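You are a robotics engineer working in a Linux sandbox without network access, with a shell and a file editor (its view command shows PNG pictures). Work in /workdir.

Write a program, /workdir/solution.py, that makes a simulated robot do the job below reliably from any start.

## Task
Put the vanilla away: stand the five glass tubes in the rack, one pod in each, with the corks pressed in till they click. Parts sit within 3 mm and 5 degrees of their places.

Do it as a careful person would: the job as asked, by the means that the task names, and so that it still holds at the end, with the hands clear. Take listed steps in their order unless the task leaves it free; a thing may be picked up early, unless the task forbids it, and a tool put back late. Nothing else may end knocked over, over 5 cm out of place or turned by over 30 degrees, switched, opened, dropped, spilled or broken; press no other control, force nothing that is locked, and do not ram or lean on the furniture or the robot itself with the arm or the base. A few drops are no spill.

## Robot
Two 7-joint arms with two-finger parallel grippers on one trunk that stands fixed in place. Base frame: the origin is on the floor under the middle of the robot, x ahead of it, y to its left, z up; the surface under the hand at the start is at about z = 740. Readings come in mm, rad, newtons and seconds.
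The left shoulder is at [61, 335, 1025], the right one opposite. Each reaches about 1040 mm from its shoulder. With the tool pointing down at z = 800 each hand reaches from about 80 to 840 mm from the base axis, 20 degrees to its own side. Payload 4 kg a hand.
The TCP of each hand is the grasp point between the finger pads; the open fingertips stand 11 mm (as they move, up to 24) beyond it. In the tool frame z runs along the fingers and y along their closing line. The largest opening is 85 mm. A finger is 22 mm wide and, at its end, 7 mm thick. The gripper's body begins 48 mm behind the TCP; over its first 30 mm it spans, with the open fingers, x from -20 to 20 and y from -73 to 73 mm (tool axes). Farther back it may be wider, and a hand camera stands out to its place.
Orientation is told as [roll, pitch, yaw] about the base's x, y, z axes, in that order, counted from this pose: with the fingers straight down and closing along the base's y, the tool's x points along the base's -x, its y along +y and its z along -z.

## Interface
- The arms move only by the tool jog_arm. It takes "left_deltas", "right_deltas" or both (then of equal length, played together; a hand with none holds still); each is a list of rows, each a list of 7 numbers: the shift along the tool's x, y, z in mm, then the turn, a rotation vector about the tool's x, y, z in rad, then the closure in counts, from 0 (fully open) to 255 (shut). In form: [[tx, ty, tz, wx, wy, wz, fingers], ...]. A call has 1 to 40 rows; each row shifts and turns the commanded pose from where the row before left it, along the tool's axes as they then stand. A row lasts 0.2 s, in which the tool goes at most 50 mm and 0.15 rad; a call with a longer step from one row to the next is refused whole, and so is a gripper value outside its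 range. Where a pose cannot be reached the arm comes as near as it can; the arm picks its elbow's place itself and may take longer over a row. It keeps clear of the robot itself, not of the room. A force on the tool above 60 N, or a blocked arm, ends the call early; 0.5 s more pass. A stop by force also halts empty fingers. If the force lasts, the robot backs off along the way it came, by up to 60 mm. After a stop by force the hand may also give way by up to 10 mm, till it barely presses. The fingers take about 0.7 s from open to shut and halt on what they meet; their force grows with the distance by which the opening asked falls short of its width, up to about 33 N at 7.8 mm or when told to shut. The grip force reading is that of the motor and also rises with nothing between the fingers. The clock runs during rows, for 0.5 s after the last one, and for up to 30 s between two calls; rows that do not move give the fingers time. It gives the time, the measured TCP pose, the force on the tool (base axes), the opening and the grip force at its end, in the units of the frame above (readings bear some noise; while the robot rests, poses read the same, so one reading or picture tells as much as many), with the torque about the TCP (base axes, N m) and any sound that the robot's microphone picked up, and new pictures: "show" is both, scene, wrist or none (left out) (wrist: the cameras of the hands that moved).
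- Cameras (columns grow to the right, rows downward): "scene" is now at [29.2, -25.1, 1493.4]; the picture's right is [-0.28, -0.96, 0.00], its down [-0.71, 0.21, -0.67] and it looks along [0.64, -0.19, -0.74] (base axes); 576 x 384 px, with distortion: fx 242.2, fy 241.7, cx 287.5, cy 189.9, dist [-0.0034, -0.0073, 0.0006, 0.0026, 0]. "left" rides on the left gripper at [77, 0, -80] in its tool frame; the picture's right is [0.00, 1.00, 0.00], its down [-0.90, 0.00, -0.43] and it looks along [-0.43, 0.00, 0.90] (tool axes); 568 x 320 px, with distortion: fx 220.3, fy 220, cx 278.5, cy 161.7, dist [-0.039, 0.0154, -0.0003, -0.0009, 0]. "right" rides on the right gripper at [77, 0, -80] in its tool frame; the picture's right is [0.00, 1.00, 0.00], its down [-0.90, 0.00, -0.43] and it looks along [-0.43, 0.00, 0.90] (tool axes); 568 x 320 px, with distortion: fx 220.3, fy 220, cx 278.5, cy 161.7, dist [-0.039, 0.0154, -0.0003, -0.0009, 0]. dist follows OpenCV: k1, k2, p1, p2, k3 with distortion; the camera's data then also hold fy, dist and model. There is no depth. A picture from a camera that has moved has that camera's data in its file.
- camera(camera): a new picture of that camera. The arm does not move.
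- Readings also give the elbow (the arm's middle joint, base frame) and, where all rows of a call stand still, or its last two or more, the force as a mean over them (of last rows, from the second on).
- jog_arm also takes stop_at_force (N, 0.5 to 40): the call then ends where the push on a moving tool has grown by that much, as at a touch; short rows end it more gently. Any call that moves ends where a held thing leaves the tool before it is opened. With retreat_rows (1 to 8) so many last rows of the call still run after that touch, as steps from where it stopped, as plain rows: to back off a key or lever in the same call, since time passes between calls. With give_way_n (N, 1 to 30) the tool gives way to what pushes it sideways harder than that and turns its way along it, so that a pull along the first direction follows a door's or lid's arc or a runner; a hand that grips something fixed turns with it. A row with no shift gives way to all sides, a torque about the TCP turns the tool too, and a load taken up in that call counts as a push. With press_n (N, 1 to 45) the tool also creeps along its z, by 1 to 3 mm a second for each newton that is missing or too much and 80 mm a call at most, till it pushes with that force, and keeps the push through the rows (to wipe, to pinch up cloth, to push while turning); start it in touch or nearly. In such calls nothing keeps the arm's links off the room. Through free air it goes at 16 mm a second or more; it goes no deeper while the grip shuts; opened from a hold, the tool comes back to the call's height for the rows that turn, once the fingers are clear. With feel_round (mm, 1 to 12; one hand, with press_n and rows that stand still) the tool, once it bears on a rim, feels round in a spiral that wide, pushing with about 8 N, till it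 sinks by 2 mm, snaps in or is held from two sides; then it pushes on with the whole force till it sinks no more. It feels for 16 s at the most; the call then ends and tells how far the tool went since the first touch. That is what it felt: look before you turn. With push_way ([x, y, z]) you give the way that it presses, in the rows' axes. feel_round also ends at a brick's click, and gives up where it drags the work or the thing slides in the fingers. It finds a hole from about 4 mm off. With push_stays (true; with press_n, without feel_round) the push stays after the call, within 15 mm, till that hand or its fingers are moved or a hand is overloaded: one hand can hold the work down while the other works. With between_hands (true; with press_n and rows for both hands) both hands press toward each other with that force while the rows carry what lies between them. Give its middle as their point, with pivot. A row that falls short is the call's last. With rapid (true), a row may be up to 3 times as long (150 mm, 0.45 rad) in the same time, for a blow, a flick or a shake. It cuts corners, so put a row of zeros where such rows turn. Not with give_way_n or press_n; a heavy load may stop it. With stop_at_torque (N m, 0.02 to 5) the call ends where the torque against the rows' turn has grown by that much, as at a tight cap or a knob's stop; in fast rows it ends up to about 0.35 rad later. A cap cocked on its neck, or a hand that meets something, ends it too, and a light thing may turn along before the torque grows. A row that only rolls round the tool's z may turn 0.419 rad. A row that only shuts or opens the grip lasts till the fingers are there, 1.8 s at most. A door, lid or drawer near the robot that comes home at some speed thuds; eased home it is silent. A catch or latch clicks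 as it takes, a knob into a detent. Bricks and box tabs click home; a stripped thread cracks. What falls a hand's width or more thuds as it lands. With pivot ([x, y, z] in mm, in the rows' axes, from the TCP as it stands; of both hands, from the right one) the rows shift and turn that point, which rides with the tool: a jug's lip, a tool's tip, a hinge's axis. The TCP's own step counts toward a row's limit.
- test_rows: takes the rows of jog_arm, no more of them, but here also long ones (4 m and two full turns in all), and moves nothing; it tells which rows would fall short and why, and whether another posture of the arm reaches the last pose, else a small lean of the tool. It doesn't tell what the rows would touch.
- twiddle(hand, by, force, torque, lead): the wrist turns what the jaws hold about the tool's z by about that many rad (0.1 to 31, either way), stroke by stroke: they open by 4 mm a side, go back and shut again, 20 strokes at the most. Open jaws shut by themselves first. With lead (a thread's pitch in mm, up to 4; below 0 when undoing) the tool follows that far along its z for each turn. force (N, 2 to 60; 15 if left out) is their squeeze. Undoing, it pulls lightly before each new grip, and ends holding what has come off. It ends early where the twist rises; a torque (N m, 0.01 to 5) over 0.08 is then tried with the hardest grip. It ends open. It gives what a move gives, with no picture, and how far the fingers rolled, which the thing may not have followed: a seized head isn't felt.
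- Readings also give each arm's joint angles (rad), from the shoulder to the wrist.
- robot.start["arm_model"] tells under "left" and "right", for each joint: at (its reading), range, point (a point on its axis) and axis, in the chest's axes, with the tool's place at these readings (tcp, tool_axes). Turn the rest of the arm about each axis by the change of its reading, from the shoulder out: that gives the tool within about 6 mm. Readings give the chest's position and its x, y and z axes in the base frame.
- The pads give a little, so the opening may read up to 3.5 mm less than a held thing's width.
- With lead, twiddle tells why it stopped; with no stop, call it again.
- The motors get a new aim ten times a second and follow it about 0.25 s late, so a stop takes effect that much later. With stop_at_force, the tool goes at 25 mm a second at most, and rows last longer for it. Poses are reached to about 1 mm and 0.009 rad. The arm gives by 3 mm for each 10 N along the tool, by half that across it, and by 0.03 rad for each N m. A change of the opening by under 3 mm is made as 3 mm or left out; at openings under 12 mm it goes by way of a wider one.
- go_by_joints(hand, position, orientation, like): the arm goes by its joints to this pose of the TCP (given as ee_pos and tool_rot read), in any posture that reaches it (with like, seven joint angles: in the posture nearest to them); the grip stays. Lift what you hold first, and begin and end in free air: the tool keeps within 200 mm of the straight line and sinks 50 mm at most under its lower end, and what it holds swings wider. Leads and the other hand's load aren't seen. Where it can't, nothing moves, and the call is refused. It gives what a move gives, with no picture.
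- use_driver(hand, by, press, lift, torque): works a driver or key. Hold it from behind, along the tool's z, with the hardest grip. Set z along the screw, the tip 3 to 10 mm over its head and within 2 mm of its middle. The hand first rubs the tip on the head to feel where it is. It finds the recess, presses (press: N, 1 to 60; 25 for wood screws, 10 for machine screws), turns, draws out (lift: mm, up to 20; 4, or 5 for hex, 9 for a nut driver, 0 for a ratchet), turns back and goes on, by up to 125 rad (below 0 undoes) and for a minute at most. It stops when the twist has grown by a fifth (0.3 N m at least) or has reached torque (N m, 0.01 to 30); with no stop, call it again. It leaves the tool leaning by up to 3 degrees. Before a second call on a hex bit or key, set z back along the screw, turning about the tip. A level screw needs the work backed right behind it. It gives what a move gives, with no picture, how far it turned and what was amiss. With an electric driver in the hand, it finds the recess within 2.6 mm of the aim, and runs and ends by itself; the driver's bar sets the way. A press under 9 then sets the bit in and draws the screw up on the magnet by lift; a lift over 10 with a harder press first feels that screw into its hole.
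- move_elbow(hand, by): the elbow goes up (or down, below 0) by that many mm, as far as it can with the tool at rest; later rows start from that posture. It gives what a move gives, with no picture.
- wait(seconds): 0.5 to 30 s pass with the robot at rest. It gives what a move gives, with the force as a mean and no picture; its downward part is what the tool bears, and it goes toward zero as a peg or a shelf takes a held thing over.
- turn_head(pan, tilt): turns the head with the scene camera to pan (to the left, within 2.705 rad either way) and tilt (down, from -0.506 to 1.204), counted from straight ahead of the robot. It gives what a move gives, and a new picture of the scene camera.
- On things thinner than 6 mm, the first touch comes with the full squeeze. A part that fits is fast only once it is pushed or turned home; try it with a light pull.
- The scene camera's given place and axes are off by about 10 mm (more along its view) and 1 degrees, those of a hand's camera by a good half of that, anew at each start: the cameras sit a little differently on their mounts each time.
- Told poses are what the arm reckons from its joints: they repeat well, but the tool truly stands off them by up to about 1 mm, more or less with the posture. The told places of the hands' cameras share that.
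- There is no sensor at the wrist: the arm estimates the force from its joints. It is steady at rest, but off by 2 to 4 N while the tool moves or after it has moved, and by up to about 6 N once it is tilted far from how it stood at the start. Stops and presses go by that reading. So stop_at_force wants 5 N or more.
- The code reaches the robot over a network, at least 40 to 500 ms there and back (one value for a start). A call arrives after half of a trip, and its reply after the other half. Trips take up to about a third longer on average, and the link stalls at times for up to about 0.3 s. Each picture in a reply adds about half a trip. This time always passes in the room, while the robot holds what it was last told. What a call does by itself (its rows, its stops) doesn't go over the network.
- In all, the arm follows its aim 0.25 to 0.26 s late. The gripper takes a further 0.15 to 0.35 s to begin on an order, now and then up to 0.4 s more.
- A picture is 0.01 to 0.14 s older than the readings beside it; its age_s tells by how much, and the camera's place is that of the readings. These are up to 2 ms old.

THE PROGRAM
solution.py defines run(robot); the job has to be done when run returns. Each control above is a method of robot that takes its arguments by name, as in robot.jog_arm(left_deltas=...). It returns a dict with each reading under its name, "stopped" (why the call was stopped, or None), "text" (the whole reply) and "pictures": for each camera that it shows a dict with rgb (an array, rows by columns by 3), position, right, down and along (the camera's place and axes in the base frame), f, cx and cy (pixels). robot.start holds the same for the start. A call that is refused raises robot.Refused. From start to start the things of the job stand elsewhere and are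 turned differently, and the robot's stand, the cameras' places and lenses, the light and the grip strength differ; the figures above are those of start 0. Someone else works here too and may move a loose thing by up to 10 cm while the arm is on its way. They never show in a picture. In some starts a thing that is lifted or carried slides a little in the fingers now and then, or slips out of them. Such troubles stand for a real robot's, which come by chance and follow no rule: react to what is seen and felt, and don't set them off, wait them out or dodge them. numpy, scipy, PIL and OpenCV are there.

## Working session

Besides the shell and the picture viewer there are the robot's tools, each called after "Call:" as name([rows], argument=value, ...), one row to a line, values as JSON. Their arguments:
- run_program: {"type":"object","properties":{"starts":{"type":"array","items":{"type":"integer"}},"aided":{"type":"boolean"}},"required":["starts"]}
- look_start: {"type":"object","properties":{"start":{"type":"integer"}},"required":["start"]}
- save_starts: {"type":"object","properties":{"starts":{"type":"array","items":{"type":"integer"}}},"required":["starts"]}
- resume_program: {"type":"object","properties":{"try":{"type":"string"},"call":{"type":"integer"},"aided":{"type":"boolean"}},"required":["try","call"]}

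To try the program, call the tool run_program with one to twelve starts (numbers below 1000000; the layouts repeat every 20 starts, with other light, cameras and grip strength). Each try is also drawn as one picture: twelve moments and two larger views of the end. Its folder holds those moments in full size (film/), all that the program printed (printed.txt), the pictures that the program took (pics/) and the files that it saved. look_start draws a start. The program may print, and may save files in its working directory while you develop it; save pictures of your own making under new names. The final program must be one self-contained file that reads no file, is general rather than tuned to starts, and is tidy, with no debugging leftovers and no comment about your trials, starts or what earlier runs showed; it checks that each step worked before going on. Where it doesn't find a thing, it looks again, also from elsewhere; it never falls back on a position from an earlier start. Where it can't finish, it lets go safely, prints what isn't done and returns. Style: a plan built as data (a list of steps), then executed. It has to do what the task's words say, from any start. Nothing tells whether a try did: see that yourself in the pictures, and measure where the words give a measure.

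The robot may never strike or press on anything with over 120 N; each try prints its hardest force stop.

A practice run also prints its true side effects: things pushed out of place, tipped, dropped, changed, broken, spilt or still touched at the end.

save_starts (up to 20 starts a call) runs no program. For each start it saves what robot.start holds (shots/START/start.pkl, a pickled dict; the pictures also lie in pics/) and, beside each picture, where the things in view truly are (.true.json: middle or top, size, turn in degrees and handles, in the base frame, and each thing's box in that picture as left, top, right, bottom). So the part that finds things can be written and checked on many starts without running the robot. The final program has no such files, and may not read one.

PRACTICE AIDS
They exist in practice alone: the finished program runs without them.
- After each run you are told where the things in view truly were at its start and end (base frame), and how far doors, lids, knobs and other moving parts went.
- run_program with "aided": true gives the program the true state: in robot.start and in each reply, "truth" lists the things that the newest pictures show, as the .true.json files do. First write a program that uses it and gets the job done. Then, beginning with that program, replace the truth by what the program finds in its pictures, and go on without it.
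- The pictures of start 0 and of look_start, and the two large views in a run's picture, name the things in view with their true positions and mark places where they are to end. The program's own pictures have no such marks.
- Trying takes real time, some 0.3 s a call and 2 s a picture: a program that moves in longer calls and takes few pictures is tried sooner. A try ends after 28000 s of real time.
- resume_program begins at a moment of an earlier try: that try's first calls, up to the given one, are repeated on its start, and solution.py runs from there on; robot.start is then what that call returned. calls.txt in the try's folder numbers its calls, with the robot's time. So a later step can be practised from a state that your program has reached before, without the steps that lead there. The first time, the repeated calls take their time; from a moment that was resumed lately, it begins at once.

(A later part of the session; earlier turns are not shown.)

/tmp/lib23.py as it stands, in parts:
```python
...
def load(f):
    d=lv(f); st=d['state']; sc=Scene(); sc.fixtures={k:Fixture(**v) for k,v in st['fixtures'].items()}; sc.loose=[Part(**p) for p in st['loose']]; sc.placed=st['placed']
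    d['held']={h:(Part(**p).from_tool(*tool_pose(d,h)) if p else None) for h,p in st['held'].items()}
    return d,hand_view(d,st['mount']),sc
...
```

Call:
run_program(starts=[148,149,150,151,152,153,154,155,156,157,158,159], aided=false)

```text
start 148: the program ran to its end; ended at 1301 s after 876 calls; force stops 0; side effects: none; picture: runs/038_start148/film.png
truly, at the start (base frame, mm): tube rack middle [601.0, -38.0, 784.0], turned -95.0 degrees; glass tube middle [592.0, 383.0, 766.0], turned -89.0 degrees; whole vanilla pod middle [632.0, -258.0, 764.0], turned -93.0 degrees; glass tube middle [594.0, 327.0, 766.0], turned -89.0 degrees; whole vanilla pod middle [629.0, -306.0, 764.0], turned -93.0 degrees; glass tube middle [595.0, 271.0, 766.0], turned -89.0 degrees; whole vanilla pod middle [627.0, -354.0, 764.0], turned -93.0 degrees; glass tube middle [596.0, 215.0, 766.0], turned -89.0 degrees; whole vanilla pod middle [625.0, -402.0, 764.0], turned -93.0 degrees; glass tube middle [598.0, 159.0, 766.0], turned -89.0 degrees; whole vanilla pod middle [623.0, -449.0, 764.0], turned -93.0 degrees; cork stopper middle [481.0, -487.0, 753.0], turned -38.0 degrees; cork stopper middle [425.0, -44.0, 753.0], turned 22.0 degrees; cork stopper middle [694.0, -187.0, 753.0], turned -84.0 degrees; cork stopper middle [473.0, -233.0, 763.0], turned 78.0 degrees; cork stopper middle [414.0, -170.0, 753.0], turned -104.0 degrees
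truly, at the end (base frame, mm): tube rack middle [601.0, -38.0, 784.0], turned -95.0 degrees; glass tube middle [596.0, -85.0, 838.0], turned -138.0 degrees; whole vanilla pod middle [595.0, -137.0, 829.0], turned -49.0 degrees; glass tube middle [605.0, 10.0, 838.0], turned -142.0 degrees; whole vanilla pod middle [596.0, -89.0, 829.0], turned -53.0 degrees; glass tube middle [609.0, 58.0, 838.0], turned -139.0 degrees; glass tube middle [600.0, -37.0, 838.0], turned -140.0 degrees; whole vanilla pod middle [612.0, 55.0, 829.0], turned -50.0 degrees; glass tube middle [592.0, -133.0, 838.0], turned -140.0 degrees; whole vanilla pod middle [608.0, 7.0, 829.0], turned -52.0 degrees; cork stopper middle [592.0, -133.0, 920.0], turned -85.0 degrees; cork stopper middle [605.0, 10.0, 920.0], turned 62.0 degrees; cork stopper middle [600.0, -37.0, 920.0], turned -44.0 degrees; cork stopper middle [596.0, -85.0, 920.0], turned -127.0 degrees; cork stopper middle [609.0, 58.0, 920.0], turned -59.0 degrees; pod board middle [587.0, -351.0, 751.0], turned -93.0 degrees
put a pod in tube 2: the pod slipped out of the right hand
set a cork in tube 1: the cork is not where it was seen
set a cork in tube 2: the cork had to be set down to be taken anew
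set a cork in tube 5: the cork is not where it was seen
All five tubes are filled and corked.

start 149: the program ran to its end; ended at 1224 s after 727 calls; force stops 0; side effects: none; picture: runs/038_start149/film.png
truly, at the start (base frame, mm): tube rack middle [606.0, 5.0, 784.0], turned -89.0 degrees; glass tube middle [655.0, 437.0, 766.0], turned -95.0 degrees; whole vanilla pod middle [648.0, -200.0, 764.0], turned -90.0 degrees; glass tube middle [650.0, 381.0, 766.0], turned -95.0 degrees; whole vanilla pod middle [648.0, -248.0, 764.0], turned -90.0 degrees; glass tube middle [644.0, 325.0, 766.0], turned -95.0 degrees; whole vanilla pod middle [648.0, -296.0, 764.0], turned -90.0 degrees; glass tube middle [639.0, 269.0, 766.0], turned -95.0 degrees; whole vanilla pod middle [648.0, -344.0, 764.0], turned -90.0 degrees; glass tube middle [634.0, 214.0, 766.0], turned -95.0 degrees; whole vanilla pod middle [648.0, -392.0, 764.0], turned -90.0 degrees; cork stopper middle [466.0, -375.0, 753.0], turned -31.0 degrees; cork stopper middle [453.0, -293.0, 753.0], turned 171.0 degrees; cork stopper middle [671.0, -468.0, 753.0], turned -124.0 degrees; cork stopper middle [517.0, -134.0, 753.0], turned 2.0 degrees; cork stopper middle [589.0, -166.0, 763.0], turned -18.0 degrees
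truly, at the end (base frame, mm): tube rack middle [606.0, 5.0, 784.0], turned -89.0 degrees; glass tube middle [607.0, -43.0, 838.0], turned -128.0 degrees; whole vanilla pod middle [604.0, 99.0, 829.0], turned -44.0 degrees; glass tube middle [607.0, -91.0, 838.0], turned -128.0 degrees; whole vanilla pod middle [607.0, -94.0, 829.0], turned -43.0 degrees; glass tube middle [606.0, 53.0, 838.0], turned -133.0 degrees; whole vanilla pod middle [610.0, -46.0, 829.0], turned -46.0 degrees; glass tube middle [605.0, 101.0, 838.0], turned -135.0 degrees; whole vanilla pod middle [605.0, 2.0, 829.0], turned -43.0 degrees; glass tube middle [606.0, 5.0, 838.0], turned -145.0 degrees; whole vanilla pod middle [605.0, 50.0, 829.0], turned -44.0 degrees; cork stopper middle [607.0, -43.0, 920.0], turned 15.0 degrees; cork stopper middle [606.0, 5.0, 920.0], turned -144.0 degrees; cork stopper middle [605.0, 101.0, 920.0], turned -81.0 degrees; cork stopper middle [606.0, 53.0, 920.0], turned 47.0 degrees; cork stopper middle [607.0, -91.0, 920.0], turned -92.0 degrees
set a cork in tube 5: the cork has been moved
All five tubes are filled and corked.

start 150: the program ran to its end; ended at 839 s after 624 calls; force stops 0; side effects: none; picture: runs/038_start150/film.png
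truly, at the start (base frame, mm): tube rack middle [540.0, -54.0, 784.0], turned -89.0 degrees; glass tube middle [561.0, 380.0, 766.0], turned -81.0 degrees; whole vanilla pod middle [604.0, -247.0, 764.0], turned -91.0 degrees; glass tube middle [570.0, 324.0, 766.0], turned -81.0 degrees; whole vanilla pod middle [604.0, -295.0, 764.0], turned -91.0 degrees; glass tube middle [579.0, 269.0, 766.0], turned -81.0 degrees; whole vanilla pod middle [603.0, -343.0, 764.0], turned -91.0 degrees; glass tube middle [588.0, 214.0, 766.0], turned -81.0 degrees; whole vanilla pod middle [602.0, -391.0, 764.0], turned -91.0 degrees; glass tube middle [597.0, 159.0, 766.0], turned -81.0 degrees; whole vanilla pod middle [602.0, -439.0, 764.0], turned -91.0 degrees; cork stopper middle [496.0, -336.0, 763.0], turned -38.0 degrees; cork stopper middle [628.0, -163.0, 753.0], turned -97.0 degrees; cork stopper middle [422.0, -332.0, 753.0], turned -81.0 degrees; cork stopper middle [436.0, -174.0, 753.0], turned -21.0 degrees; cork stopper middle [423.0, -513.0, 753.0], turned 23.0 degrees
truly, at the end (base frame, mm): tube rack middle [540.0, -54.0, 784.0], turned -89.0 degrees; glass tube middle [540.0, -102.0, 838.0], turned -135.0 degrees; whole vanilla pod middle [541.0, -153.0, 829.0], turned -34.0 degrees; glass tube middle [539.0, -6.0, 838.0], turned -138.0 degrees; whole vanilla pod middle [543.0, -105.0, 829.0], turned -34.0 degrees; glass tube middle [538.0, 42.0, 838.0], turned -143.0 degrees; whole vanilla pod middle [540.0, -11.0, 829.0], turned -91.0 degrees; glass tube middle [540.0, -149.0, 838.0], turned -139.0 degrees; whole vanilla pod middle [540.0, -59.0, 829.0], turned -90.0 degrees; glass tube middle [539.0, -54.0, 838.0], turned -135.0 degrees; whole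 vanilla pod middle [540.0, 38.0, 829.0], turned -44.0 degrees; cork stopper middle [540.0, -149.0, 920.0], turned 8.0 degrees; cork stopper middle [539.0, -54.0, 920.0], turned -82.0 degrees; cork stopper middle [540.0, -102.0, 920.0], turned -34.0 degrees; cork stopper middle [538.0, 42.0, 920.0], turned 25.0 degrees; cork stopper middle [539.0, -6.0, 920.0], turned 84.0 degrees
All five tubes are filled and corked.

start 151: the program ran to its end; ended at 931 s after 642 calls; force stops 0; side effects: none; picture: runs/038_start151/film.png
truly, at the start (base frame, mm): tube rack middle [565.0, 2.0, 784.0], turned -90.0 degrees; glass tube middle [575.0, 437.0, 766.0], turned -94.0 degrees; whole vanilla pod middle [627.0, -194.0, 764.0], turned -88.0 degrees; glass tube middle [571.0, 381.0, 766.0], turned -94.0 degrees; whole vanilla pod middle [629.0, -242.0, 764.0], turned -88.0 degrees; glass tube middle [567.0, 325.0, 766.0], turned -94.0 degrees; whole vanilla pod middle [631.0, -290.0, 764.0], turned -88.0 degrees; glass tube middle [563.0, 269.0, 766.0], turned -94.0 degrees; whole vanilla pod middle [632.0, -338.0, 764.0], turned -88.0 degrees; glass tube middle [559.0, 213.0, 766.0], turned -94.0 degrees; whole vanilla pod middle [634.0, -386.0, 764.0], turned -88.0 degrees; cork stopper middle [656.0, -18.0, 753.0], turned -149.0 degrees; cork stopper middle [649.0, -89.0, 753.0], turned 99.0 degrees; cork stopper middle [614.0, -447.0, 753.0], turned -179.0 degrees; cork stopper middle [391.0, -174.0, 753.0], turned -38.0 degrees; cork stopper middle [529.0, -422.0, 763.0], turned -54.0 degrees
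truly, at the end (base frame, mm): tube rack middle [565.0, 2.0, 784.0], turned -90.0 degrees; glass tube middle [565.0, 50.0, 838.0], turned -135.0 degrees; whole vanilla pod middle [565.0, -2.0, 829.0], turned -44.0 degrees; glass tube middle [565.0, -94.0, 838.0], turned -136.0 degrees; whole vanilla pod middle [566.0, -50.0, 829.0], turned -44.0 degrees; glass tube middle [565.0, 2.0, 838.0], turned -133.0 degrees; whole vanilla pod middle [564.0, 94.0, 829.0], turned -44.0 degrees; glass tube middle [565.0, 98.0, 838.0], turned -135.0 degrees; whole vanilla pod middle [569.0, -97.0, 829.0], turned -44.0 degrees; glass tube middle [565.0, -46.0, 838.0], turned -136.0 degrees; whole vanilla pod middle [563.0, 47.0, 829.0], turned -45.0 degrees; cork stopper middle [565.0, -46.0, 920.0], turned -164.0 degrees; cork stopper middle [565.0, 2.0, 920.0], turned 24.0 degrees; cork stopper middle [565.0, 98.0, 920.0], turned -100.0 degrees; cork stopper middle [565.0, 50.0, 920.0], turned 7.0 degrees; cork stopper middle [565.0, -94.0, 920.0], turned -9.0 degrees
All five tubes are filled and corked.

start 152: the program ran to its end; ended at 964 s after 636 calls; force stops 0; side effects: none; picture: runs/038_start152/film.png
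truly, at the start (base frame, mm): tube rack middle [540.0, -37.0, 784.0], turned -93.0 degrees; glass tube middle [618.0, 388.0, 766.0], turned -102.0 degrees; whole vanilla pod middle [604.0, -256.0, 764.0], turned -77.0 degrees; glass tube middle [607.0, 333.0, 766.0], turned -102.0 degrees; whole vanilla pod middle [615.0, -303.0, 764.0], turned -77.0 degrees; glass tube middle [595.0, 278.0, 766.0], turned -102.0 degrees; whole vanilla pod middle [625.0, -349.0, 764.0], turned -77.0 degrees; glass tube middle [583.0, 223.0, 766.0], turned -102.0 degrees; whole vanilla pod middle [636.0, -396.0, 764.0], turned -77.0 degrees; glass tube middle [572.0, 169.0, 766.0], turned -102.0 degrees; whole vanilla pod middle [647.0, -443.0, 764.0], turned -77.0 degrees; cork stopper middle [476.0, -363.0, 763.0], turned -116.0 degrees; cork stopper middle [655.0, -111.0, 753.0], turned -93.0 degrees; cork stopper middle [426.0, -302.0, 753.0], turned 37.0 degrees; cork stopper middle [486.0, -308.0, 763.0], turned -19.0 degrees; cork stopper middle [549.0, -517.0, 753.0], turned -151.0 degrees
truly, at the end (base frame, mm): tube rack middle [540.0, -38.0, 784.0], turned -93.0 degrees; glass tube middle [535.0, -133.0, 838.0], turned -139.0 degrees; whole vanilla pod middle [544.0, 6.0, 829.0], turned -76.0 degrees; glass tube middle [538.0, -86.0, 838.0], turned -138.0 degrees; whole vanilla pod middle [537.0, -137.0, 829.0], turned -38.0 degrees; glass tube middle [543.0, 10.0, 838.0], turned -141.0 degrees; whole vanilla pod middle [545.0, 54.0, 829.0], turned -48.0 degrees; glass tube middle [546.0, 58.0, 838.0], turned -138.0 degrees; whole vanilla pod middle [541.0, -43.0, 829.0], turned -92.0 degrees; glass tube middle [540.0, -38.0, 838.0], turned -137.0 degrees; whole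 vanilla pod middle [540.0, -90.0, 829.0], turned -37.0 degrees; cork stopper middle [538.0, -86.0, 920.0], turned -74.0 degrees; cork stopper middle [546.0, 58.0, 920.0], turned -53.0 degrees; cork stopper middle [540.0, -38.0, 920.0], turned 78.0 degrees; cork stopper middle [535.0, -133.0, 920.0], turned 31.0 degrees; cork stopper middle [543.0, 10.0, 920.0], turned 162.0 degrees
All five tubes are filled and corked.

start 153: the program ran to its end; ended at 1270 s after 748 calls; force stops 0; side effects: none; picture: runs/038_start153/film.png
truly, at the start (base frame, mm): tube rack middle [598.0, 10.0, 784.0], turned -90.0 degrees; glass tube middle [627.0, 425.0, 766.0], turned -83.0 degrees; whole vanilla pod middle [648.0, -200.0, 764.0], turned -90.0 degrees; glass tube middle [634.0, 369.0, 766.0], turned -83.0 degrees; whole vanilla pod middle [648.0, -248.0, 764.0], turned -90.0 degrees; glass tube middle [641.0, 313.0, 766.0], turned -83.0 degrees; whole vanilla pod middle [648.0, -296.0, 764.0], turned -90.0 degrees; glass tube middle [648.0, 258.0, 766.0], turned -83.0 degrees; whole vanilla pod middle [648.0, -344.0, 764.0], turned -90.0 degrees; glass tube middle [654.0, 202.0, 766.0], turned -83.0 degrees; whole vanilla pod middle [648.0, -392.0, 764.0], turned -90.0 degrees; cork stopper middle [547.0, -371.0, 763.0], turned 102.0 degrees; cork stopper middle [490.0, -452.0, 753.0], turned 167.0 degrees; cork stopper middle [601.0, -467.0, 753.0], turned 116.0 degrees; cork stopper middle [672.0, -88.0, 753.0], turned 105.0 degrees; cork stopper middle [437.0, -212.0, 753.0], turned -2.0 degrees
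truly, at the end (base frame, mm): tube rack middle [598.0, 10.0, 784.0], turned -90.0 degrees; glass tube middle [598.0, 10.0, 838.0], turned -135.0 degrees; whole vanilla pod middle [601.0, 102.0, 829.0], turned -46.0 degrees; glass tube middle [598.0, -39.0, 838.0], turned -135.0 degrees; whole vanilla pod middle [602.0, 7.0, 829.0], turned -45.0 degrees; glass tube middle [598.0, 58.0, 838.0], turned -134.0 degrees; whole vanilla pod middle [602.0, -42.0, 829.0], turned -45.0 degrees; glass tube middle [598.0, 106.0, 838.0], turned -135.0 degrees; whole vanilla pod middle [602.0, -89.0, 829.0], turned -47.0 degrees; glass tube middle [599.0, -86.0, 838.0], turned -137.0 degrees; whole vanilla pod middle [602.0, 55.0, 829.0], turned -45.0 degrees; cork stopper middle [599.0, -86.0, 920.0], turned 147.0 degrees; cork stopper middle [598.0, 106.0, 920.0], turned -121.0 degrees; cork stopper middle [598.0, 10.0, 920.0], turned 56.0 degrees; cork stopper middle [598.0, -39.0, 920.0], turned 0.0 degrees; cork stopper middle [598.0, 58.0, 920.0], turned 43.0 degrees
set a cork in tube 3: the cork slipped out of the right hand
All five tubes are filled and corked.

start 154: the program ran to its end; ended at 894 s after 639 calls; force stops 0; side effects: none; picture: runs/038_start154/film.png
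truly, at the start (base frame, mm): tube rack middle [604.0, 116.0, 784.0], turned -90.0 degrees; glass tube middle [632.0, 538.0, 766.0], turned -96.0 degrees; whole vanilla pod middle [676.0, -92.0, 764.0], turned -92.0 degrees; glass tube middle [626.0, 482.0, 766.0], turned -96.0 degrees; whole vanilla pod middle [674.0, -140.0, 764.0], turned -92.0 degrees; glass tube middle [621.0, 427.0, 766.0], turned -96.0 degrees; whole vanilla pod middle [672.0, -188.0, 764.0], turned -92.0 degrees; glass tube middle [615.0, 371.0, 766.0], turned -96.0 degrees; whole vanilla pod middle [671.0, -236.0, 764.0], turned -92.0 degrees; glass tube middle [609.0, 315.0, 766.0], turned -96.0 degrees; whole vanilla pod middle [669.0, -284.0, 764.0], turned -92.0 degrees; cork stopper middle [457.0, 3.0, 753.0], turned 122.0 degrees; cork stopper middle [705.0, 106.0, 753.0], turned 102.0 degrees; cork stopper middle [415.0, -230.0, 753.0], turned 70.0 degrees; cork stopper middle [456.0, 68.0, 753.0], turned -106.0 degrees; cork stopper middle [488.0, -117.0, 753.0], turned -79.0 degrees
truly, at the end (base frame, mm): tube rack middle [605.0, 116.0, 784.0], turned -90.0 degrees; glass tube middle [604.0, 212.0, 838.0], turned -133.0 degrees; whole vanilla pod middle [609.0, 66.0, 829.0], turned -44.0 degrees; glass tube middle [605.0, 164.0, 838.0], turned -133.0 degrees; whole vanilla pod middle [609.0, 18.0, 829.0], turned -46.0 degrees; glass tube middle [605.0, 20.0, 838.0], turned -135.0 degrees; whole vanilla pod middle [607.0, 208.0, 829.0], turned -45.0 degrees; glass tube middle [605.0, 68.0, 838.0], turned -135.0 degrees; whole vanilla pod middle [607.0, 112.0, 829.0], turned -45.0 degrees; glass tube middle [605.0, 116.0, 838.0], turned -134.0 degrees; whole vanilla pod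 middle [608.0, 161.0, 829.0], turned -43.0 degrees; cork stopper middle [605.0, 20.0, 920.0], turned 78.0 degrees; cork stopper middle [605.0, 164.0, 920.0], turned 86.0 degrees; cork stopper middle [604.0, 212.0, 920.0], turned 145.0 degrees; cork stopper middle [605.0, 68.0, 920.0], turned -151.0 degrees; cork stopper middle [605.0, 116.0, 920.0], turned -34.0 degrees
All five tubes are filled and corked.

start 155: the program ran to its end; ended at 892 s after 645 calls; force stops 0; side effects: none; picture: runs/038_start155/film.png
truly, at the start (base frame, mm): tube rack middle [626.0, -101.0, 784.0], turned -86.0 degrees; glass tube middle [611.0, 323.0, 766.0], turned -87.0 degrees; whole vanilla pod middle [658.0, -302.0, 764.0], turned -90.0 degrees; glass tube middle [613.0, 268.0, 766.0], turned -87.0 degrees; whole vanilla pod middle [658.0, -350.0, 764.0], turned -90.0 degrees; glass tube middle [616.0, 212.0, 766.0], turned -87.0 degrees; whole vanilla pod middle [659.0, -398.0, 764.0], turned -90.0 degrees; glass tube middle [618.0, 156.0, 766.0], turned -87.0 degrees; whole vanilla pod middle [659.0, -446.0, 764.0], turned -90.0 degrees; glass tube middle [621.0, 100.0, 766.0], turned -87.0 degrees; whole vanilla pod middle [659.0, -494.0, 764.0], turned -90.0 degrees; cork stopper middle [498.0, -448.0, 763.0], turned -89.0 degrees; cork stopper middle [508.0, -178.0, 753.0], turned -1.0 degrees; cork stopper middle [488.0, -239.0, 753.0], turned -58.0 degrees; cork stopper middle [460.0, -155.0, 753.0], turned -114.0 degrees; cork stopper middle [454.0, -385.0, 753.0], turned 44.0 degrees
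truly, at the end (base frame, mm): tube rack middle [627.0, -101.0, 784.0], turned -86.0 degrees; glass tube middle [630.0, -149.0, 838.0], turned -125.0 degrees; whole vanilla pod middle [627.0, -56.0, 829.0], turned -40.0 degrees; glass tube middle [635.0, -197.0, 838.0], turned -140.0 degrees; whole vanilla pod middle [634.0, -151.0, 829.0], turned -43.0 degrees; glass tube middle [626.0, -101.0, 838.0], turned -132.0 degrees; whole vanilla pod middle [635.0, -200.0, 829.0], turned -45.0 degrees; glass tube middle [619.0, -6.0, 838.0], turned -130.0 degrees; whole vanilla pod middle [630.0, -104.0, 829.0], turned -40.0 degrees; glass tube middle [623.0, -53.0, 838.0], turned -136.0 degrees; whole vanilla pod middle [623.0, -8.0, 829.0], turned -40.0 degrees; cork stopper middle [635.0, -197.0, 920.0], turned -40.0 degrees; cork stopper middle [631.0, -149.0, 920.0], turned 34.0 degrees; cork stopper middle [623.0, -53.0, 920.0], turned -69.0 degrees; cork stopper middle [619.0, -6.0, 920.0], turned -64.0 degrees; cork stopper middle [627.0, -101.0, 920.0], turned 93.0 degrees
All five tubes are filled and corked.

start 156: the program ran to its end; ended at 953 s after 663 calls; force stops 0; side effects: none; picture: runs/038_start156/film.png
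truly, at the start (base frame, mm): tube rack middle [657.0, 58.0, 784.0], turned -98.0 degrees; glass tube middle [662.0, 477.0, 766.0], turned -84.0 degrees; whole vanilla pod middle [721.0, -146.0, 764.0], turned -92.0 degrees; glass tube middle [668.0, 422.0, 766.0], turned -84.0 degrees; whole vanilla pod middle [719.0, -194.0, 764.0], turned -92.0 degrees; glass tube middle [673.0, 366.0, 766.0], turned -84.0 degrees; whole vanilla pod middle [717.0, -242.0, 764.0], turned -92.0 degrees; glass tube middle [679.0, 310.0, 766.0], turned -84.0 degrees; whole vanilla pod middle [715.0, -290.0, 764.0], turned -92.0 degrees; glass tube middle [684.0, 254.0, 766.0], turned -84.0 degrees; whole vanilla pod middle [714.0, -338.0, 764.0], turned -92.0 degrees; cork stopper middle [499.0, 117.0, 753.0], turned -168.0 degrees; cork stopper middle [491.0, -69.0, 753.0], turned 95.0 degrees; cork stopper middle [464.0, -300.0, 753.0], turned 177.0 degrees; cork stopper middle [607.0, -142.0, 763.0], turned 119.0 degrees; cork stopper middle [625.0, -403.0, 753.0], turned 102.0 degrees
truly, at the end (base frame, mm): tube rack middle [657.0, 59.0, 784.0], turned -98.0 degrees; glass tube middle [669.0, 154.0, 838.0], turned -144.0 degrees; whole vanilla pod middle [663.0, 102.0, 829.0], turned -52.0 degrees; glass tube middle [644.0, -37.0, 838.0], turned -152.0 degrees; whole vanilla pod middle [646.0, -41.0, 829.0], turned -65.0 degrees; glass tube middle [663.0, 107.0, 838.0], turned -143.0 degrees; whole vanilla pod middle [656.0, 55.0, 829.0], turned -51.0 degrees; glass tube middle [656.0, 59.0, 838.0], turned -146.0 degrees; whole vanilla pod middle [649.0, 7.0, 829.0], turned -53.0 degrees; glass tube middle [650.0, 12.0, 838.0], turned -143.0 degrees; whole vanilla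 pod middle [669.0, 149.0, 829.0], turned -52.0 degrees; cork stopper middle [650.0, 12.0, 920.0], turned 139.0 degrees; cork stopper middle [663.0, 107.0, 920.0], turned 133.0 degrees; cork stopper middle [669.0, 154.0, 920.0], turned -176.0 degrees; cork stopper middle [644.0, -37.0, 920.0], turned 157.0 degrees; cork stopper middle [656.0, 59.0, 920.0], turned 139.0 degrees
All five tubes are filled and corked.

start 157: the program ran to its end; ended at 1043 s after 726 calls; force stops 0; side effects: none; picture: runs/038_start157/film.png
truly, at the start (base frame, mm): tube rack middle [547.0, -53.0, 784.0], turned -87.0 degrees; glass tube middle [602.0, 379.0, 766.0], turned -95.0 degrees; whole vanilla pod middle [598.0, -250.0, 764.0], turned -90.0 degrees; glass tube middle [597.0, 323.0, 766.0], turned -95.0 degrees; whole vanilla pod middle [598.0, -298.0, 764.0], turned -90.0 degrees; glass tube middle [592.0, 267.0, 766.0], turned -95.0 degrees; whole vanilla pod middle [598.0, -346.0, 764.0], turned -90.0 degrees; glass tube middle [587.0, 211.0, 766.0], turned -95.0 degrees; whole vanilla pod middle [598.0, -394.0, 764.0], turned -90.0 degrees; glass tube middle [581.0, 156.0, 766.0], turned -95.0 degrees; whole vanilla pod middle [598.0, -442.0, 764.0], turned -90.0 degrees; cork stopper middle [498.0, -391.0, 763.0], turned -134.0 degrees; cork stopper middle [438.0, -117.0, 753.0], turned 77.0 degrees; cork stopper middle [738.0, -415.0, 753.0], turned -89.0 degrees; cork stopper middle [474.0, -498.0, 753.0], turned -135.0 degrees; cork stopper middle [366.0, -436.0, 753.0], turned -153.0 degrees
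truly, at the end (base frame, mm): tube rack middle [547.0, -53.0, 784.0], turned -87.0 degrees; glass tube middle [549.0, -101.0, 838.0], turned -134.0 degrees; whole vanilla pod middle [555.0, -153.0, 829.0], turned -48.0 degrees; glass tube middle [547.0, -53.0, 838.0], turned -135.0 degrees; whole vanilla pod middle [542.0, 40.0, 829.0], turned -41.0 degrees; glass tube middle [543.0, 43.0, 838.0], turned -142.0 degrees; whole vanilla pod middle [548.0, -58.0, 829.0], turned -88.0 degrees; glass tube middle [545.0, -4.0, 838.0], turned -134.0 degrees; whole vanilla pod middle [551.0, -104.0, 829.0], turned -33.0 degrees; glass tube middle [553.0, -149.0, 838.0], turned -141.0 degrees; whole vanilla pod middle [548.0, -8.0, 829.0], turned -42.0 degrees; cork stopper middle [553.0, -149.0, 920.0], turned -94.0 degrees; cork stopper middle [547.0, -53.0, 920.0], turned 125.0 degrees; cork stopper middle [549.0, -101.0, 920.0], turned 32.0 degrees; cork stopper middle [545.0, -4.0, 920.0], turned -178.0 degrees; cork stopper middle [543.0, 43.0, 920.0], turned -136.0 degrees
set a cork in tube 2: the cork had to be set down to be taken anew
set a cork in tube 2: the cork met something 12 mm above its place
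All five tubes are filled and corked.

start 158: the program ran to its end; ended at 1044 s after 643 calls; force stops 0; side effects: none; picture: runs/038_start158/film.png
truly, at the start (base frame, mm): tube rack middle [593.0, 66.0, 784.0], turned -90.0 degrees; glass tube middle [673.0, 486.0, 766.0], turned -106.0 degrees; whole vanilla pod middle [648.0, -150.0, 764.0], turned -90.0 degrees; glass tube middle [658.0, 432.0, 766.0], turned -106.0 degrees; whole vanilla pod middle [648.0, -198.0, 764.0], turned -90.0 degrees; glass tube middle [643.0, 378.0, 766.0], turned -106.0 degrees; whole vanilla pod middle [648.0, -246.0, 764.0], turned -90.0 degrees; glass tube middle [628.0, 324.0, 766.0], turned -106.0 degrees; whole vanilla pod middle [648.0, -294.0, 764.0], turned -90.0 degrees; glass tube middle [613.0, 270.0, 766.0], turned -106.0 degrees; whole vanilla pod middle [648.0, -342.0, 764.0], turned -90.0 degrees; cork stopper middle [505.0, 174.0, 753.0], turned -64.0 degrees; cork stopper middle [652.0, -410.0, 753.0], turned 43.0 degrees; cork stopper middle [450.0, -115.0, 753.0], turned -123.0 degrees; cork stopper middle [548.0, -328.0, 763.0], turned 178.0 degrees; cork stopper middle [494.0, -416.0, 753.0], turned 93.0 degrees
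truly, at the end (base frame, mm): tube rack middle [593.0, 66.0, 784.0], turned -90.0 degrees; glass tube middle [593.0, 67.0, 838.0], turned -134.0 degrees; whole vanilla pod middle [597.0, 63.0, 829.0], turned -45.0 degrees; glass tube middle [593.0, -30.0, 838.0], turned -137.0 degrees; whole vanilla pod middle [597.0, -34.0, 829.0], turned -47.0 degrees; glass tube middle [593.0, 18.0, 838.0], turned -136.0 degrees; whole vanilla pod middle [596.0, 15.0, 829.0], turned -44.0 degrees; glass tube middle [593.0, 115.0, 838.0], turned -132.0 degrees; whole vanilla pod middle [592.0, 158.0, 829.0], turned -44.0 degrees; glass tube middle [592.0, 161.0, 838.0], turned -144.0 degrees; whole vanilla pod middle [593.0, 110.0, 829.0], turned -45.0 degrees; cork stopper middle [593.0, 18.0, 920.0], turned -139.0 degrees; cork stopper middle [593.0, 67.0, 920.0], turned 78.0 degrees; cork stopper middle [592.0, 161.0, 920.0], turned -78.0 degrees; cork stopper middle [593.0, -30.0, 920.0], turned -137.0 degrees; cork stopper middle [593.0, 115.0, 920.0], turned 138.0 degrees
All five tubes are filled and corked.

start 159: the program ran to its end; ended at 1172 s after 737 calls; force stops 0; side effects: none; picture: runs/038_start159/film.png
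truly, at the start (base frame, mm): tube rack middle [553.0, -94.0, 784.0], turned -85.0 degrees; glass tube middle [556.0, 318.0, 766.0], turned -94.0 degrees; whole vanilla pod middle [598.0, -300.0, 764.0], turned -90.0 degrees; glass tube middle [552.0, 262.0, 766.0], turned -94.0 degrees; whole vanilla pod middle [598.0, -348.0, 764.0], turned -90.0 degrees; glass tube middle [548.0, 206.0, 766.0], turned -94.0 degrees; whole vanilla pod middle [598.0, -396.0, 764.0], turned -90.0 degrees; glass tube middle [544.0, 150.0, 766.0], turned -94.0 degrees; whole vanilla pod middle [598.0, -444.0, 764.0], turned -90.0 degrees; glass tube middle [540.0, 94.0, 766.0], turned -94.0 degrees; whole vanilla pod middle [598.0, -492.0, 764.0], turned -90.0 degrees; cork stopper middle [642.0, -44.0, 753.0], turned -14.0 degrees; cork stopper middle [688.0, -251.0, 753.0], turned -150.0 degrees; cork stopper middle [665.0, -159.0, 753.0], turned -33.0 degrees; cork stopper middle [536.0, -546.0, 753.0], turned 45.0 degrees; cork stopper middle [432.0, -244.0, 753.0], turned -94.0 degrees
truly, at the end (base frame, mm): tube rack middle [551.0, -94.0, 784.0], turned -85.0 degrees; glass tube middle [551.0, -94.0, 838.0], turned -132.0 degrees; whole vanilla pod middle [542.0, -3.0, 829.0], turned -39.0 degrees; glass tube middle [543.0, 1.0, 838.0], turned -135.0 degrees; whole vanilla pod middle [548.0, -50.0, 829.0], turned -39.0 degrees; glass tube middle [560.0, -190.0, 838.0], turned -131.0 degrees; whole vanilla pod middle [557.0, -146.0, 829.0], turned -40.0 degrees; glass tube middle [555.0, -142.0, 838.0], turned -131.0 degrees; whole vanilla pod middle [563.0, -188.0, 829.0], turned 8.0 degrees; glass tube middle [547.0, -47.0, 838.0], turned -122.0 degrees; whole vanilla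 pod middle [555.0, -98.0, 829.0], turned -40.0 degrees; cork stopper middle [560.0, -190.0, 920.0], turned 6.0 degrees; cork stopper middle [543.0, 1.0, 920.0], turned 150.0 degrees; cork stopper middle [547.0, -47.0, 920.0], turned 17.0 degrees; cork stopper middle [551.0, -94.0, 920.0], turned 5.0 degrees; cork stopper middle [555.0, -142.0, 920.0], turned -135.0 degrees
put a pod in tube 3: the pod slipped out of the right hand
All five tubes are filled and corked.
```

```bash
cd /workdir; ls runs/038_start148 runs/038_start148/film; ls runs/038_start148/pics | wc -l; cat runs/038_start148/printed.txt; grep -n -i "thud\|left the tool\|slip\|snap" runs/038_start148/calls.txt | head -30; head -5 runs/038_start148/calls.txt; ls tools dev
```

```text
runs/038_start148:
calls.txt
film
film.png
pics
printed.txt
solution.py

runs/038_start148/film:
00_0s.png
01_33s.png
02_81s.png
03_128s.png
04_209s.png
05_290s.png
06_451s.png
07_622s.png
08_779s.png
09_930s.png
10_1147s.png
11_1301s.png
306
put a pod in tube 2: the pod slipped out of the right hand
set a cork in tube 1: the cork is not where it was seen
set a cork in tube 2: the cork had to be set down to be taken anew
set a cork in tube 5: the cork is not where it was seen
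All five tubes are filled and corked.
1 5.6 s jog_arm
2 6.8 s jog_arm
3 8.8 s go_by_joints
4 10.9 s go_by_joints
5 13.9 s go_by_joints
dev:
inject.py
jam.py
lean.py
solution_aided_old.py
spy.py
spy_plain.py
x_aided_old.py

tools:
aided1.py
base.py
core.py
corksum.py
corktest.py
dry.py
ed.py
fake.py
geo.py
k1.py
k2.py
kin.py
lib.py
m1.py
m2.py
m3.py
mkresume.py
picsheet.py
sheet.py
stats.py
summ.py
surveys.py
unaided.py
vv.py
```

View /workdir/runs/038_start148/film.png

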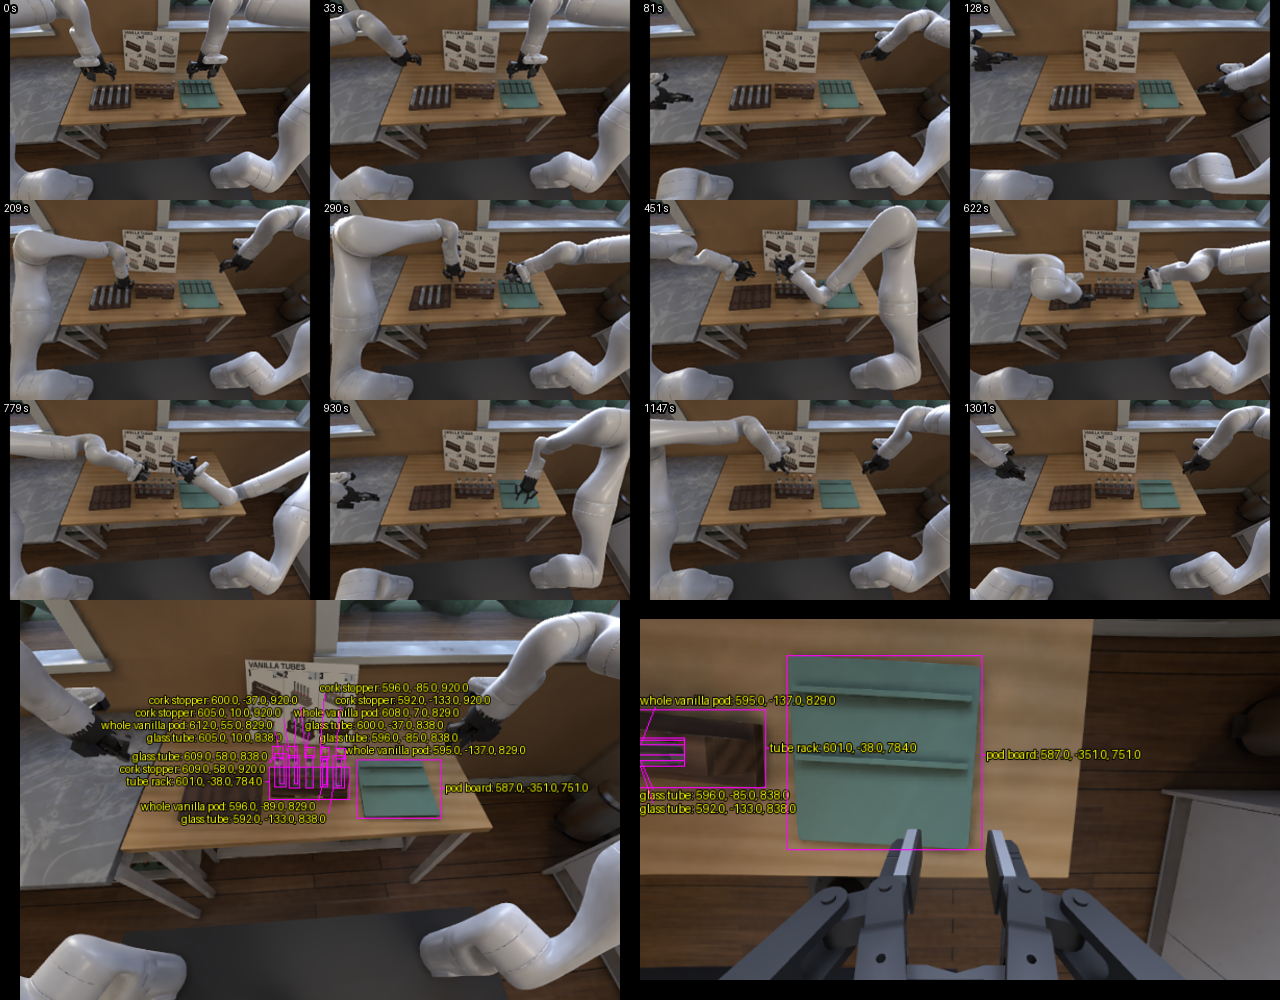

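```bash
cd /workdir; python - <<'E'
import json,glob,numpy as np
from PIL import Image,ImageDraw
rows=[]
for f in sorted(glob.glob('runs/038_start148/pics/*.json')):
    if 'true' in f: continue
    d=json.load(open(f))
    if 'position' not in d: continue
    p=np.array(d['position']);a=np.array(d['along']);r=np.array(d['right']);dn=np.array(d['down'])
    t=np.array([600,-37,870.])-p
    z=t@a
    if z<=0: continue
    u=d['cx']+d['f']*(t@r)/z; v=d['cy']+d['f']*(t@dn)/z
    if 30<u<540 and 20<v<300 and np.linalg.norm(t)<300 and a[2]>-0.8:
        rows.append((f,u,v,np.linalg.norm(t)))
for r in rows: print(r)
sel=rows[-6:]
W=Image.new('RGB',(568*2*2//2*1+568,320*3*3//2))
W=Image.new('RGB',(852*2,480*3))
for i,(f,u,v,_) in enumerate(sel):
    im=Image.open(f.replace('.json','.png')).convert('RGB').resize((852,480),Image.LANCZOS)
    dr=ImageDraw.Draw(im); dr.ellipse([u*1.5-22,v*1.5-22,u*1.5+22,v*1.5+22],outline=(255,255,0)); dr.text((4,4),f.split('/')[-1],fill=(255,255,0))
    W.paste(im,((i%2)*852,(i//2)*480))
W.save('/tmp/c148.png')
E
```

```text
('runs/038_start148/pics/192_right.json', np.float64(338.6166703543706), np.float64(41.0836607807106), np.float64(275.162897208181))
('runs/038_start148/pics/201_right.json', np.float64(338.5684316101734), np.float64(41.1704546263005), np.float64(275.10247181732115))
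('runs/038_start148/pics/230_right.json', np.float64(312.94779966529927), np.float64(73.91472372639697), np.float64(246.7671169341652))
('runs/038_start148/pics/243_right.json', np.float64(313.0961273702119), np.float64(73.78486551276315), np.float64(246.92027053281788))
('runs/038_start148/pics/267_right.json', np.float64(285.58286802163383), np.float64(108.7558221514213), np.float64(225.9243014817132))
('runs/038_start148/pics/269_left.json', np.float64(317.5110055998288), np.float64(267.8063751172292), np.float64(210.89999999999995))
('runs/038_start148/pics/278_right.json', np.float64(285.5166173336437), np.float64(108.69284119328819), np.float64(225.9973008688378))
('runs/038_start148/pics/302_right.json', np.float64(256.26442909088576), np.float64(146.28827186554244), np.float64(213.20389302261816))
('runs/038_start148/pics/304_left.json', np.float64(348.9010627640882), np.float64(240.34515245504227), np.float64(239.09556666738928))
('runs/038_start148/pics/313_right.json', np.float64(256.39972888920744), np.float64(146.3863672991986), np.float64(213.18897720098013))
('runs/038_start148/pics/386_left.json', np.float64(218.36525447688803), np.float64(41.08361633583428), np.float64(274.65749580158916))
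('runs/038_start148/pics/395_left.json', np.float64(219.01778975970237), np.float64(41.67585745087348), np.float64(274.130425162914))
('runs/038_start148/pics/420_left.json', np.float64(244.07769306976934), np.float64(74.57693276986288), np.float64(245.42475425270365))
('runs/038_start148/pics/431_left.json', np.float64(244.08852719675826), np.float64(74.5477673466216), np.float64(245.42475425270365))
('runs/038_start148/pics/452_right.json', np.float64(334.0133008371704), np.float64(29.897979340919477), np.float64(267.8468592311659))
('runs/038_start148/pics/534_left.json', np.float64(264.5687322881682), np.float64(114.27562235998462), np.float64(231.6224514160922))
('runs/038_start148/pics/544_left.json', np.float64(264.9513163113447), np.float64(115.35418929407264), np.float64(231.61146344686833))
('runs/038_start148/pics/570_left.json', np.float64(300.5804530870121), np.float64(145.44836609434392), np.float64(210.78508011716585))
('runs/038_start148/pics/580_left.json', np.float64(300.7301880143809), np.float64(145.74595825922603), np.float64(210.77896005057062))
('runs/038_start148/pics/703_right.json', np.float64(333.5083589323613), np.float64(30.028777556074544), np.float64(266.39739112836673))
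('runs/038_start148/pics/736_left.json', np.float64(264.8343534936816), np.float64(115.64762124681502), np.float64(233.0801149819521))
('runs/038_start148/pics/738_right.json', np.float64(369.25771226058737), np.float64(43.0654557119267), np.float64(136.1768335657721))
```

View /tmp/c148.png

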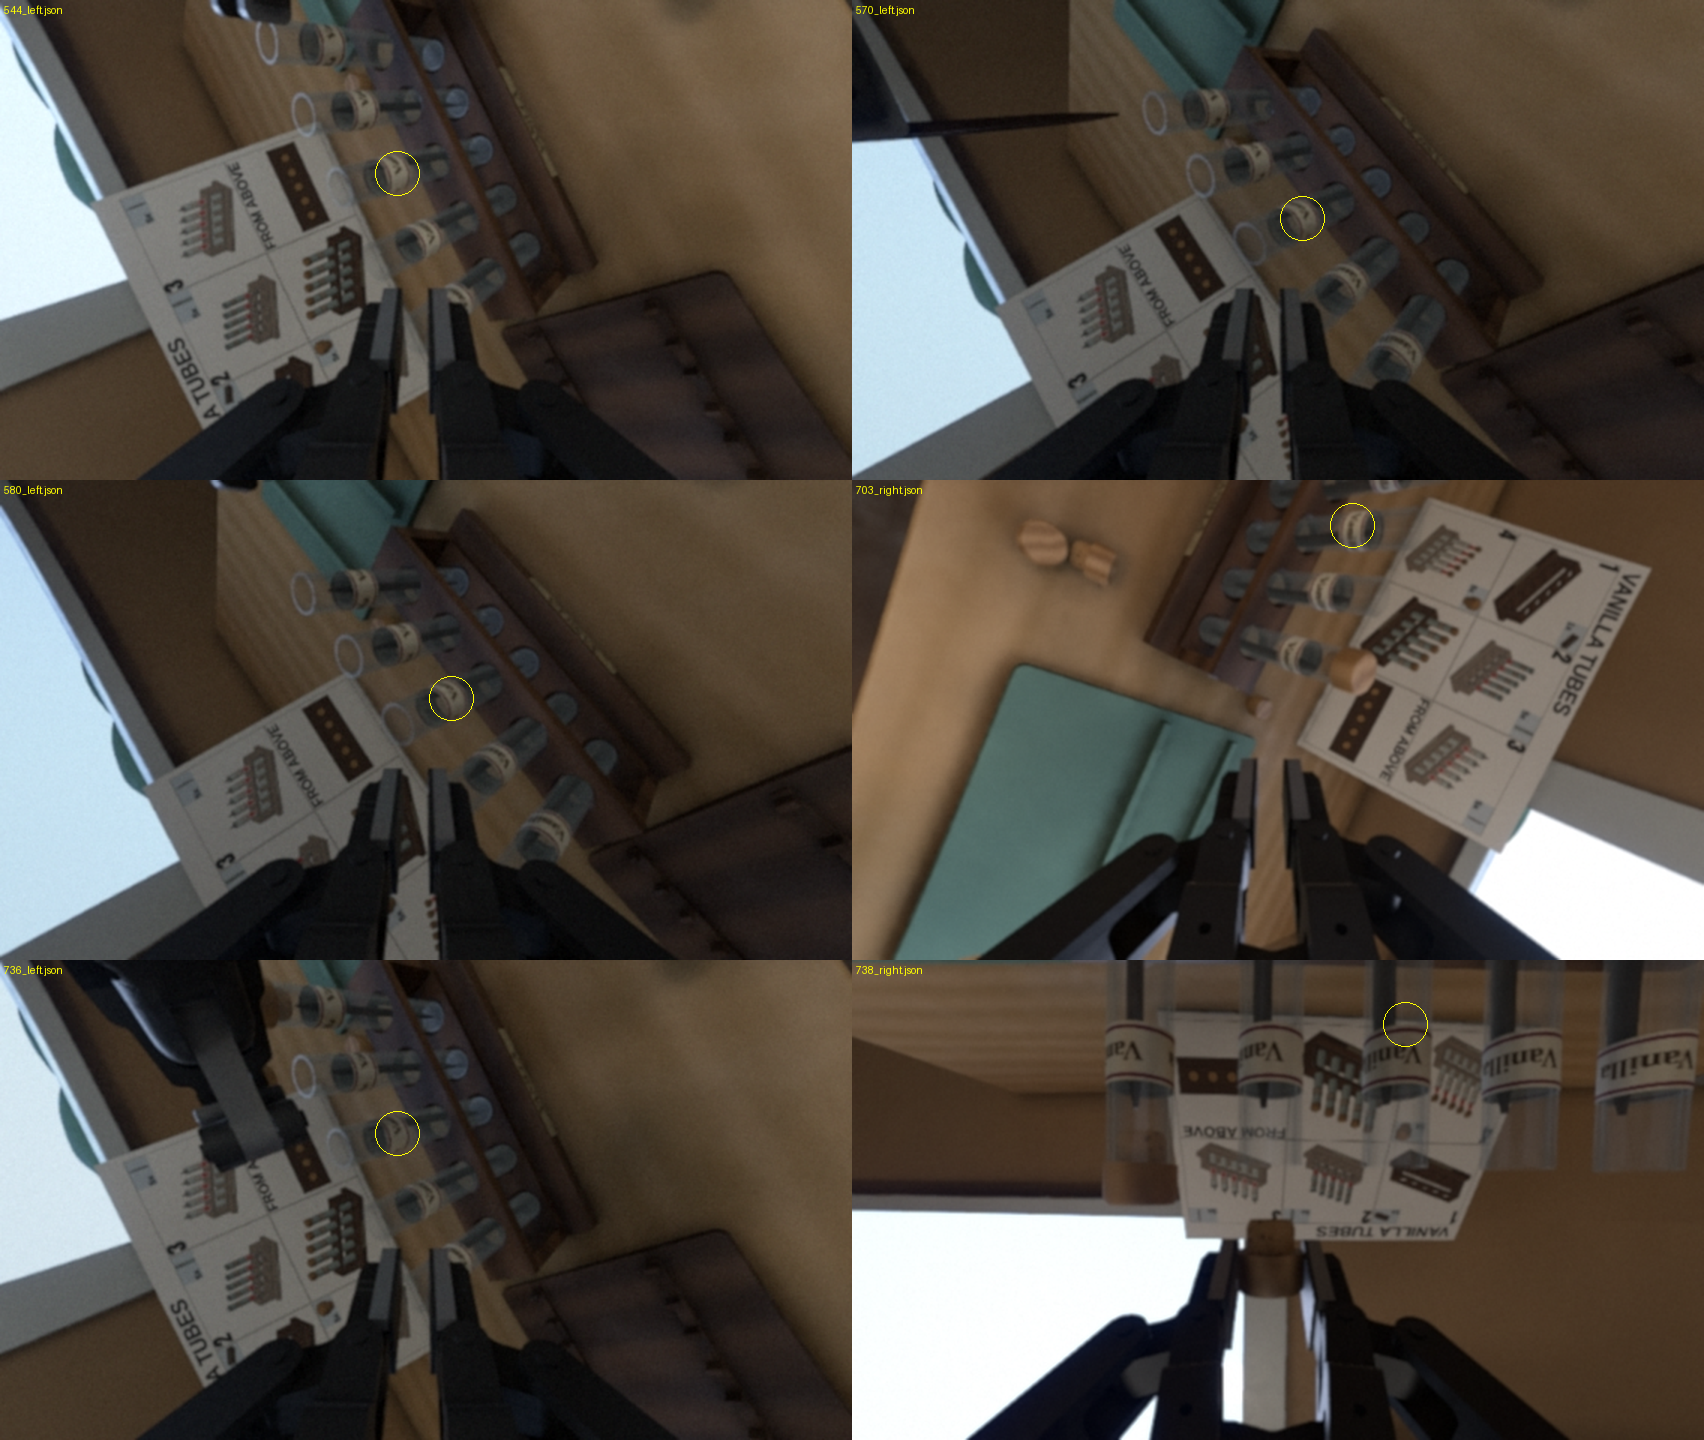

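```bash
cd /workdir; cmp solution.py runs/038_start159/solution.py && echo "same as tested"; grep -n "open(\|imread\|np.load\|pickle\|truth\|imwrite\|\.save(" solution.py; grep -n "^import\|^from" solution.py; python - <<'E'
import numpy as np
D={148:((601,-38,-95),[(596,-85),(605,10),(609,58),(600,-37),(592,-133)],[(595,-137),(596,-89),(612,55),(608,7)],[(592,-133),(605,10),(600,-37),(596,-85),(609,58)]),
149:((606,5,-89),[(607,-43),(607,-91),(606,53),(605,101),(606,5)],[(604,99),(607,-94),(610,-46),(605,2),(605,50)],[(607,-43),(606,5),(605,101),(606,53),(607,-91)]),
150:((540,-54,-89),[(540,-102),(539,-6),(538,42),(540,-149),(539,-54)],[(541,-153),(543,-105),(540,-11),(540,-59),(540,38)],[(540,-149),(539,-54),(540,-102),(538,42),(539,-6)]),
151:((565,2,-90),[(565,50),(565,-94),(565,2),(565,98),(565,-46)],[(565,-2),(566,-50),(564,94),(569,-97),(563,47)],[(565,-46),(565,2),(565,98),(565,50),(565,-94)]),
152:((540,-38,-93),[(535,-133),(538,-86),(543,10),(546,58),(540,-38)],[(544,6),(537,-137),(545,54),(541,-43),(540,-90)],[(538,-86),(546,58),(540,-38),(535,-133),(543,10)]),
153:((598,10,-90),[(598,10),(598,-39),(598,58),(598,106),(599,-86)],[(601,102),(602,7),(602,-42),(602,-89),(602,55)],[(599,-86),(598,106),(598,10),(598,-39),(598,58)]),
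154:((605,116,-90),[(604,212),(605,164),(605,20),(605,68),(605,116)],[(609,66),(609,18),(607,208),(607,112),(608,161)],[(605,20),(605,164),(604,212),(605,68),(605,116)]),
155:((627,-101,-86),[(630,-149),(635,-197),(626,-101),(619,-6),(623,-53)],[(627,-56),(634,-151),(635,-200),(630,-104),(623,-8)],[(635,-197),(631,-149),(623,-53),(619,-6),(627,-101)]),
156:((657,59,-98),[(669,154),(644,-37),(663,107),(656,59),(650,12)],[(663,102),(646,-41),(656,55),(649,7),(669,149)],[(650,12),(663,107),(669,154),(644,-37),(656,59)]),
157:((547,-53,-87),[(549,-101),(547,-53),(543,43),(545,-4),(553,-149)],[(555,-153),(542,40),(548,-58),(551,-104),(548,-8)],[(553,-149),(547,-53),(549,-101),(545,-4),(543,43)]),
158:((593,66,-90),[(593,67),(593,-30),(593,18),(593,115),(592,161)],[(597,63),(597,-34),(596,15),(592,158),(593,110)],[(593,18),(593,67),(592,161),(593,-30),(593,115)]),
159:((551,-94,-85),[(551,-94),(543,1),(560,-190),(555,-142),(547,-47)],[(542,-3),(548,-50),(557,-146),(563,-188),(555,-98)],[(560,-190),(543,1),(547,-47),(551,-94),(555,-142)])}
allp=[]
for s,(r,t,p,c) in D.items():
    a=np.radians(r[2]); H=np.array(r[:2])+np.outer(np.arange(-2,3)*48,[np.cos(a),np.sin(a)])
    t,p,c=map(np.array,(t,p,c))
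    off=lambda A,B: np.linalg.norm(A[:,None]-B[None],axis=2)
    allp+=list(off(p,t).min(1))
    print(s,'tube %.1f cork %.1f pod %.1f-%.1f'%(off(t,H).min(1).max(),off(c,t).min(1).max(),off(p,t).min(1).min(),off(p,t).min(1).max()),'distinct',len(set(off(t,H).argmin(1))),len(set(off(p,t).argmin(1))),len(set(off(c,t).argmin(1))))
print(np.percentile(allp,[0,50,100]))
E
```

```text
same as tested
7:import math
8:import warnings
9:from contextlib import suppress
10:from copy import copy
11:from dataclasses import dataclass, replace
12:from functools import cached_property, lru_cache
13:from itertools import product
15:import cv2
16:import numpy as np
17:from scipy.spatial import KDTree
18:from scipy.spatial.transform import Rotation
148 tube 1.4 cork 0.0 pod 4.0-5.0 distinct 5 4 5
149 tube 0.8 cork 0.0 pod 2.2-4.2 distinct 5 5 5
150 tube 1.9 cork 0.0 pod 4.1-5.1 distinct 5 5 5
151 tube 0.0 cork 0.0 pod 3.6-5.0 distinct 5 5 5
152 tube 1.0 cork 0.0 pod 4.1-5.1 distinct 5 5 5
153 tube 1.0 cork 0.0 pod 4.2-5.0 distinct 5 5 5
154 tube 1.0 cork 0.0 pod 4.2-5.0 distinct 5 5 5
155 tube 1.5 cork 1.0 pod 3.0-5.0 distinct 5 5 5
156 tube 1.4 cork 0.0 pod 4.0-5.1 distinct 5 5 5
157 tube 1.2 cork 0.0 pod 3.2-5.1 distinct 5 5 5
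158 tube 1.4 cork 0.0 pod 3.0-5.7 distinct 5 5 5
159 tube 0.8 cork 0.0 pod 3.2-5.7 distinct 5 5 5
[2.23606798 4.47213595 5.65685425]
```

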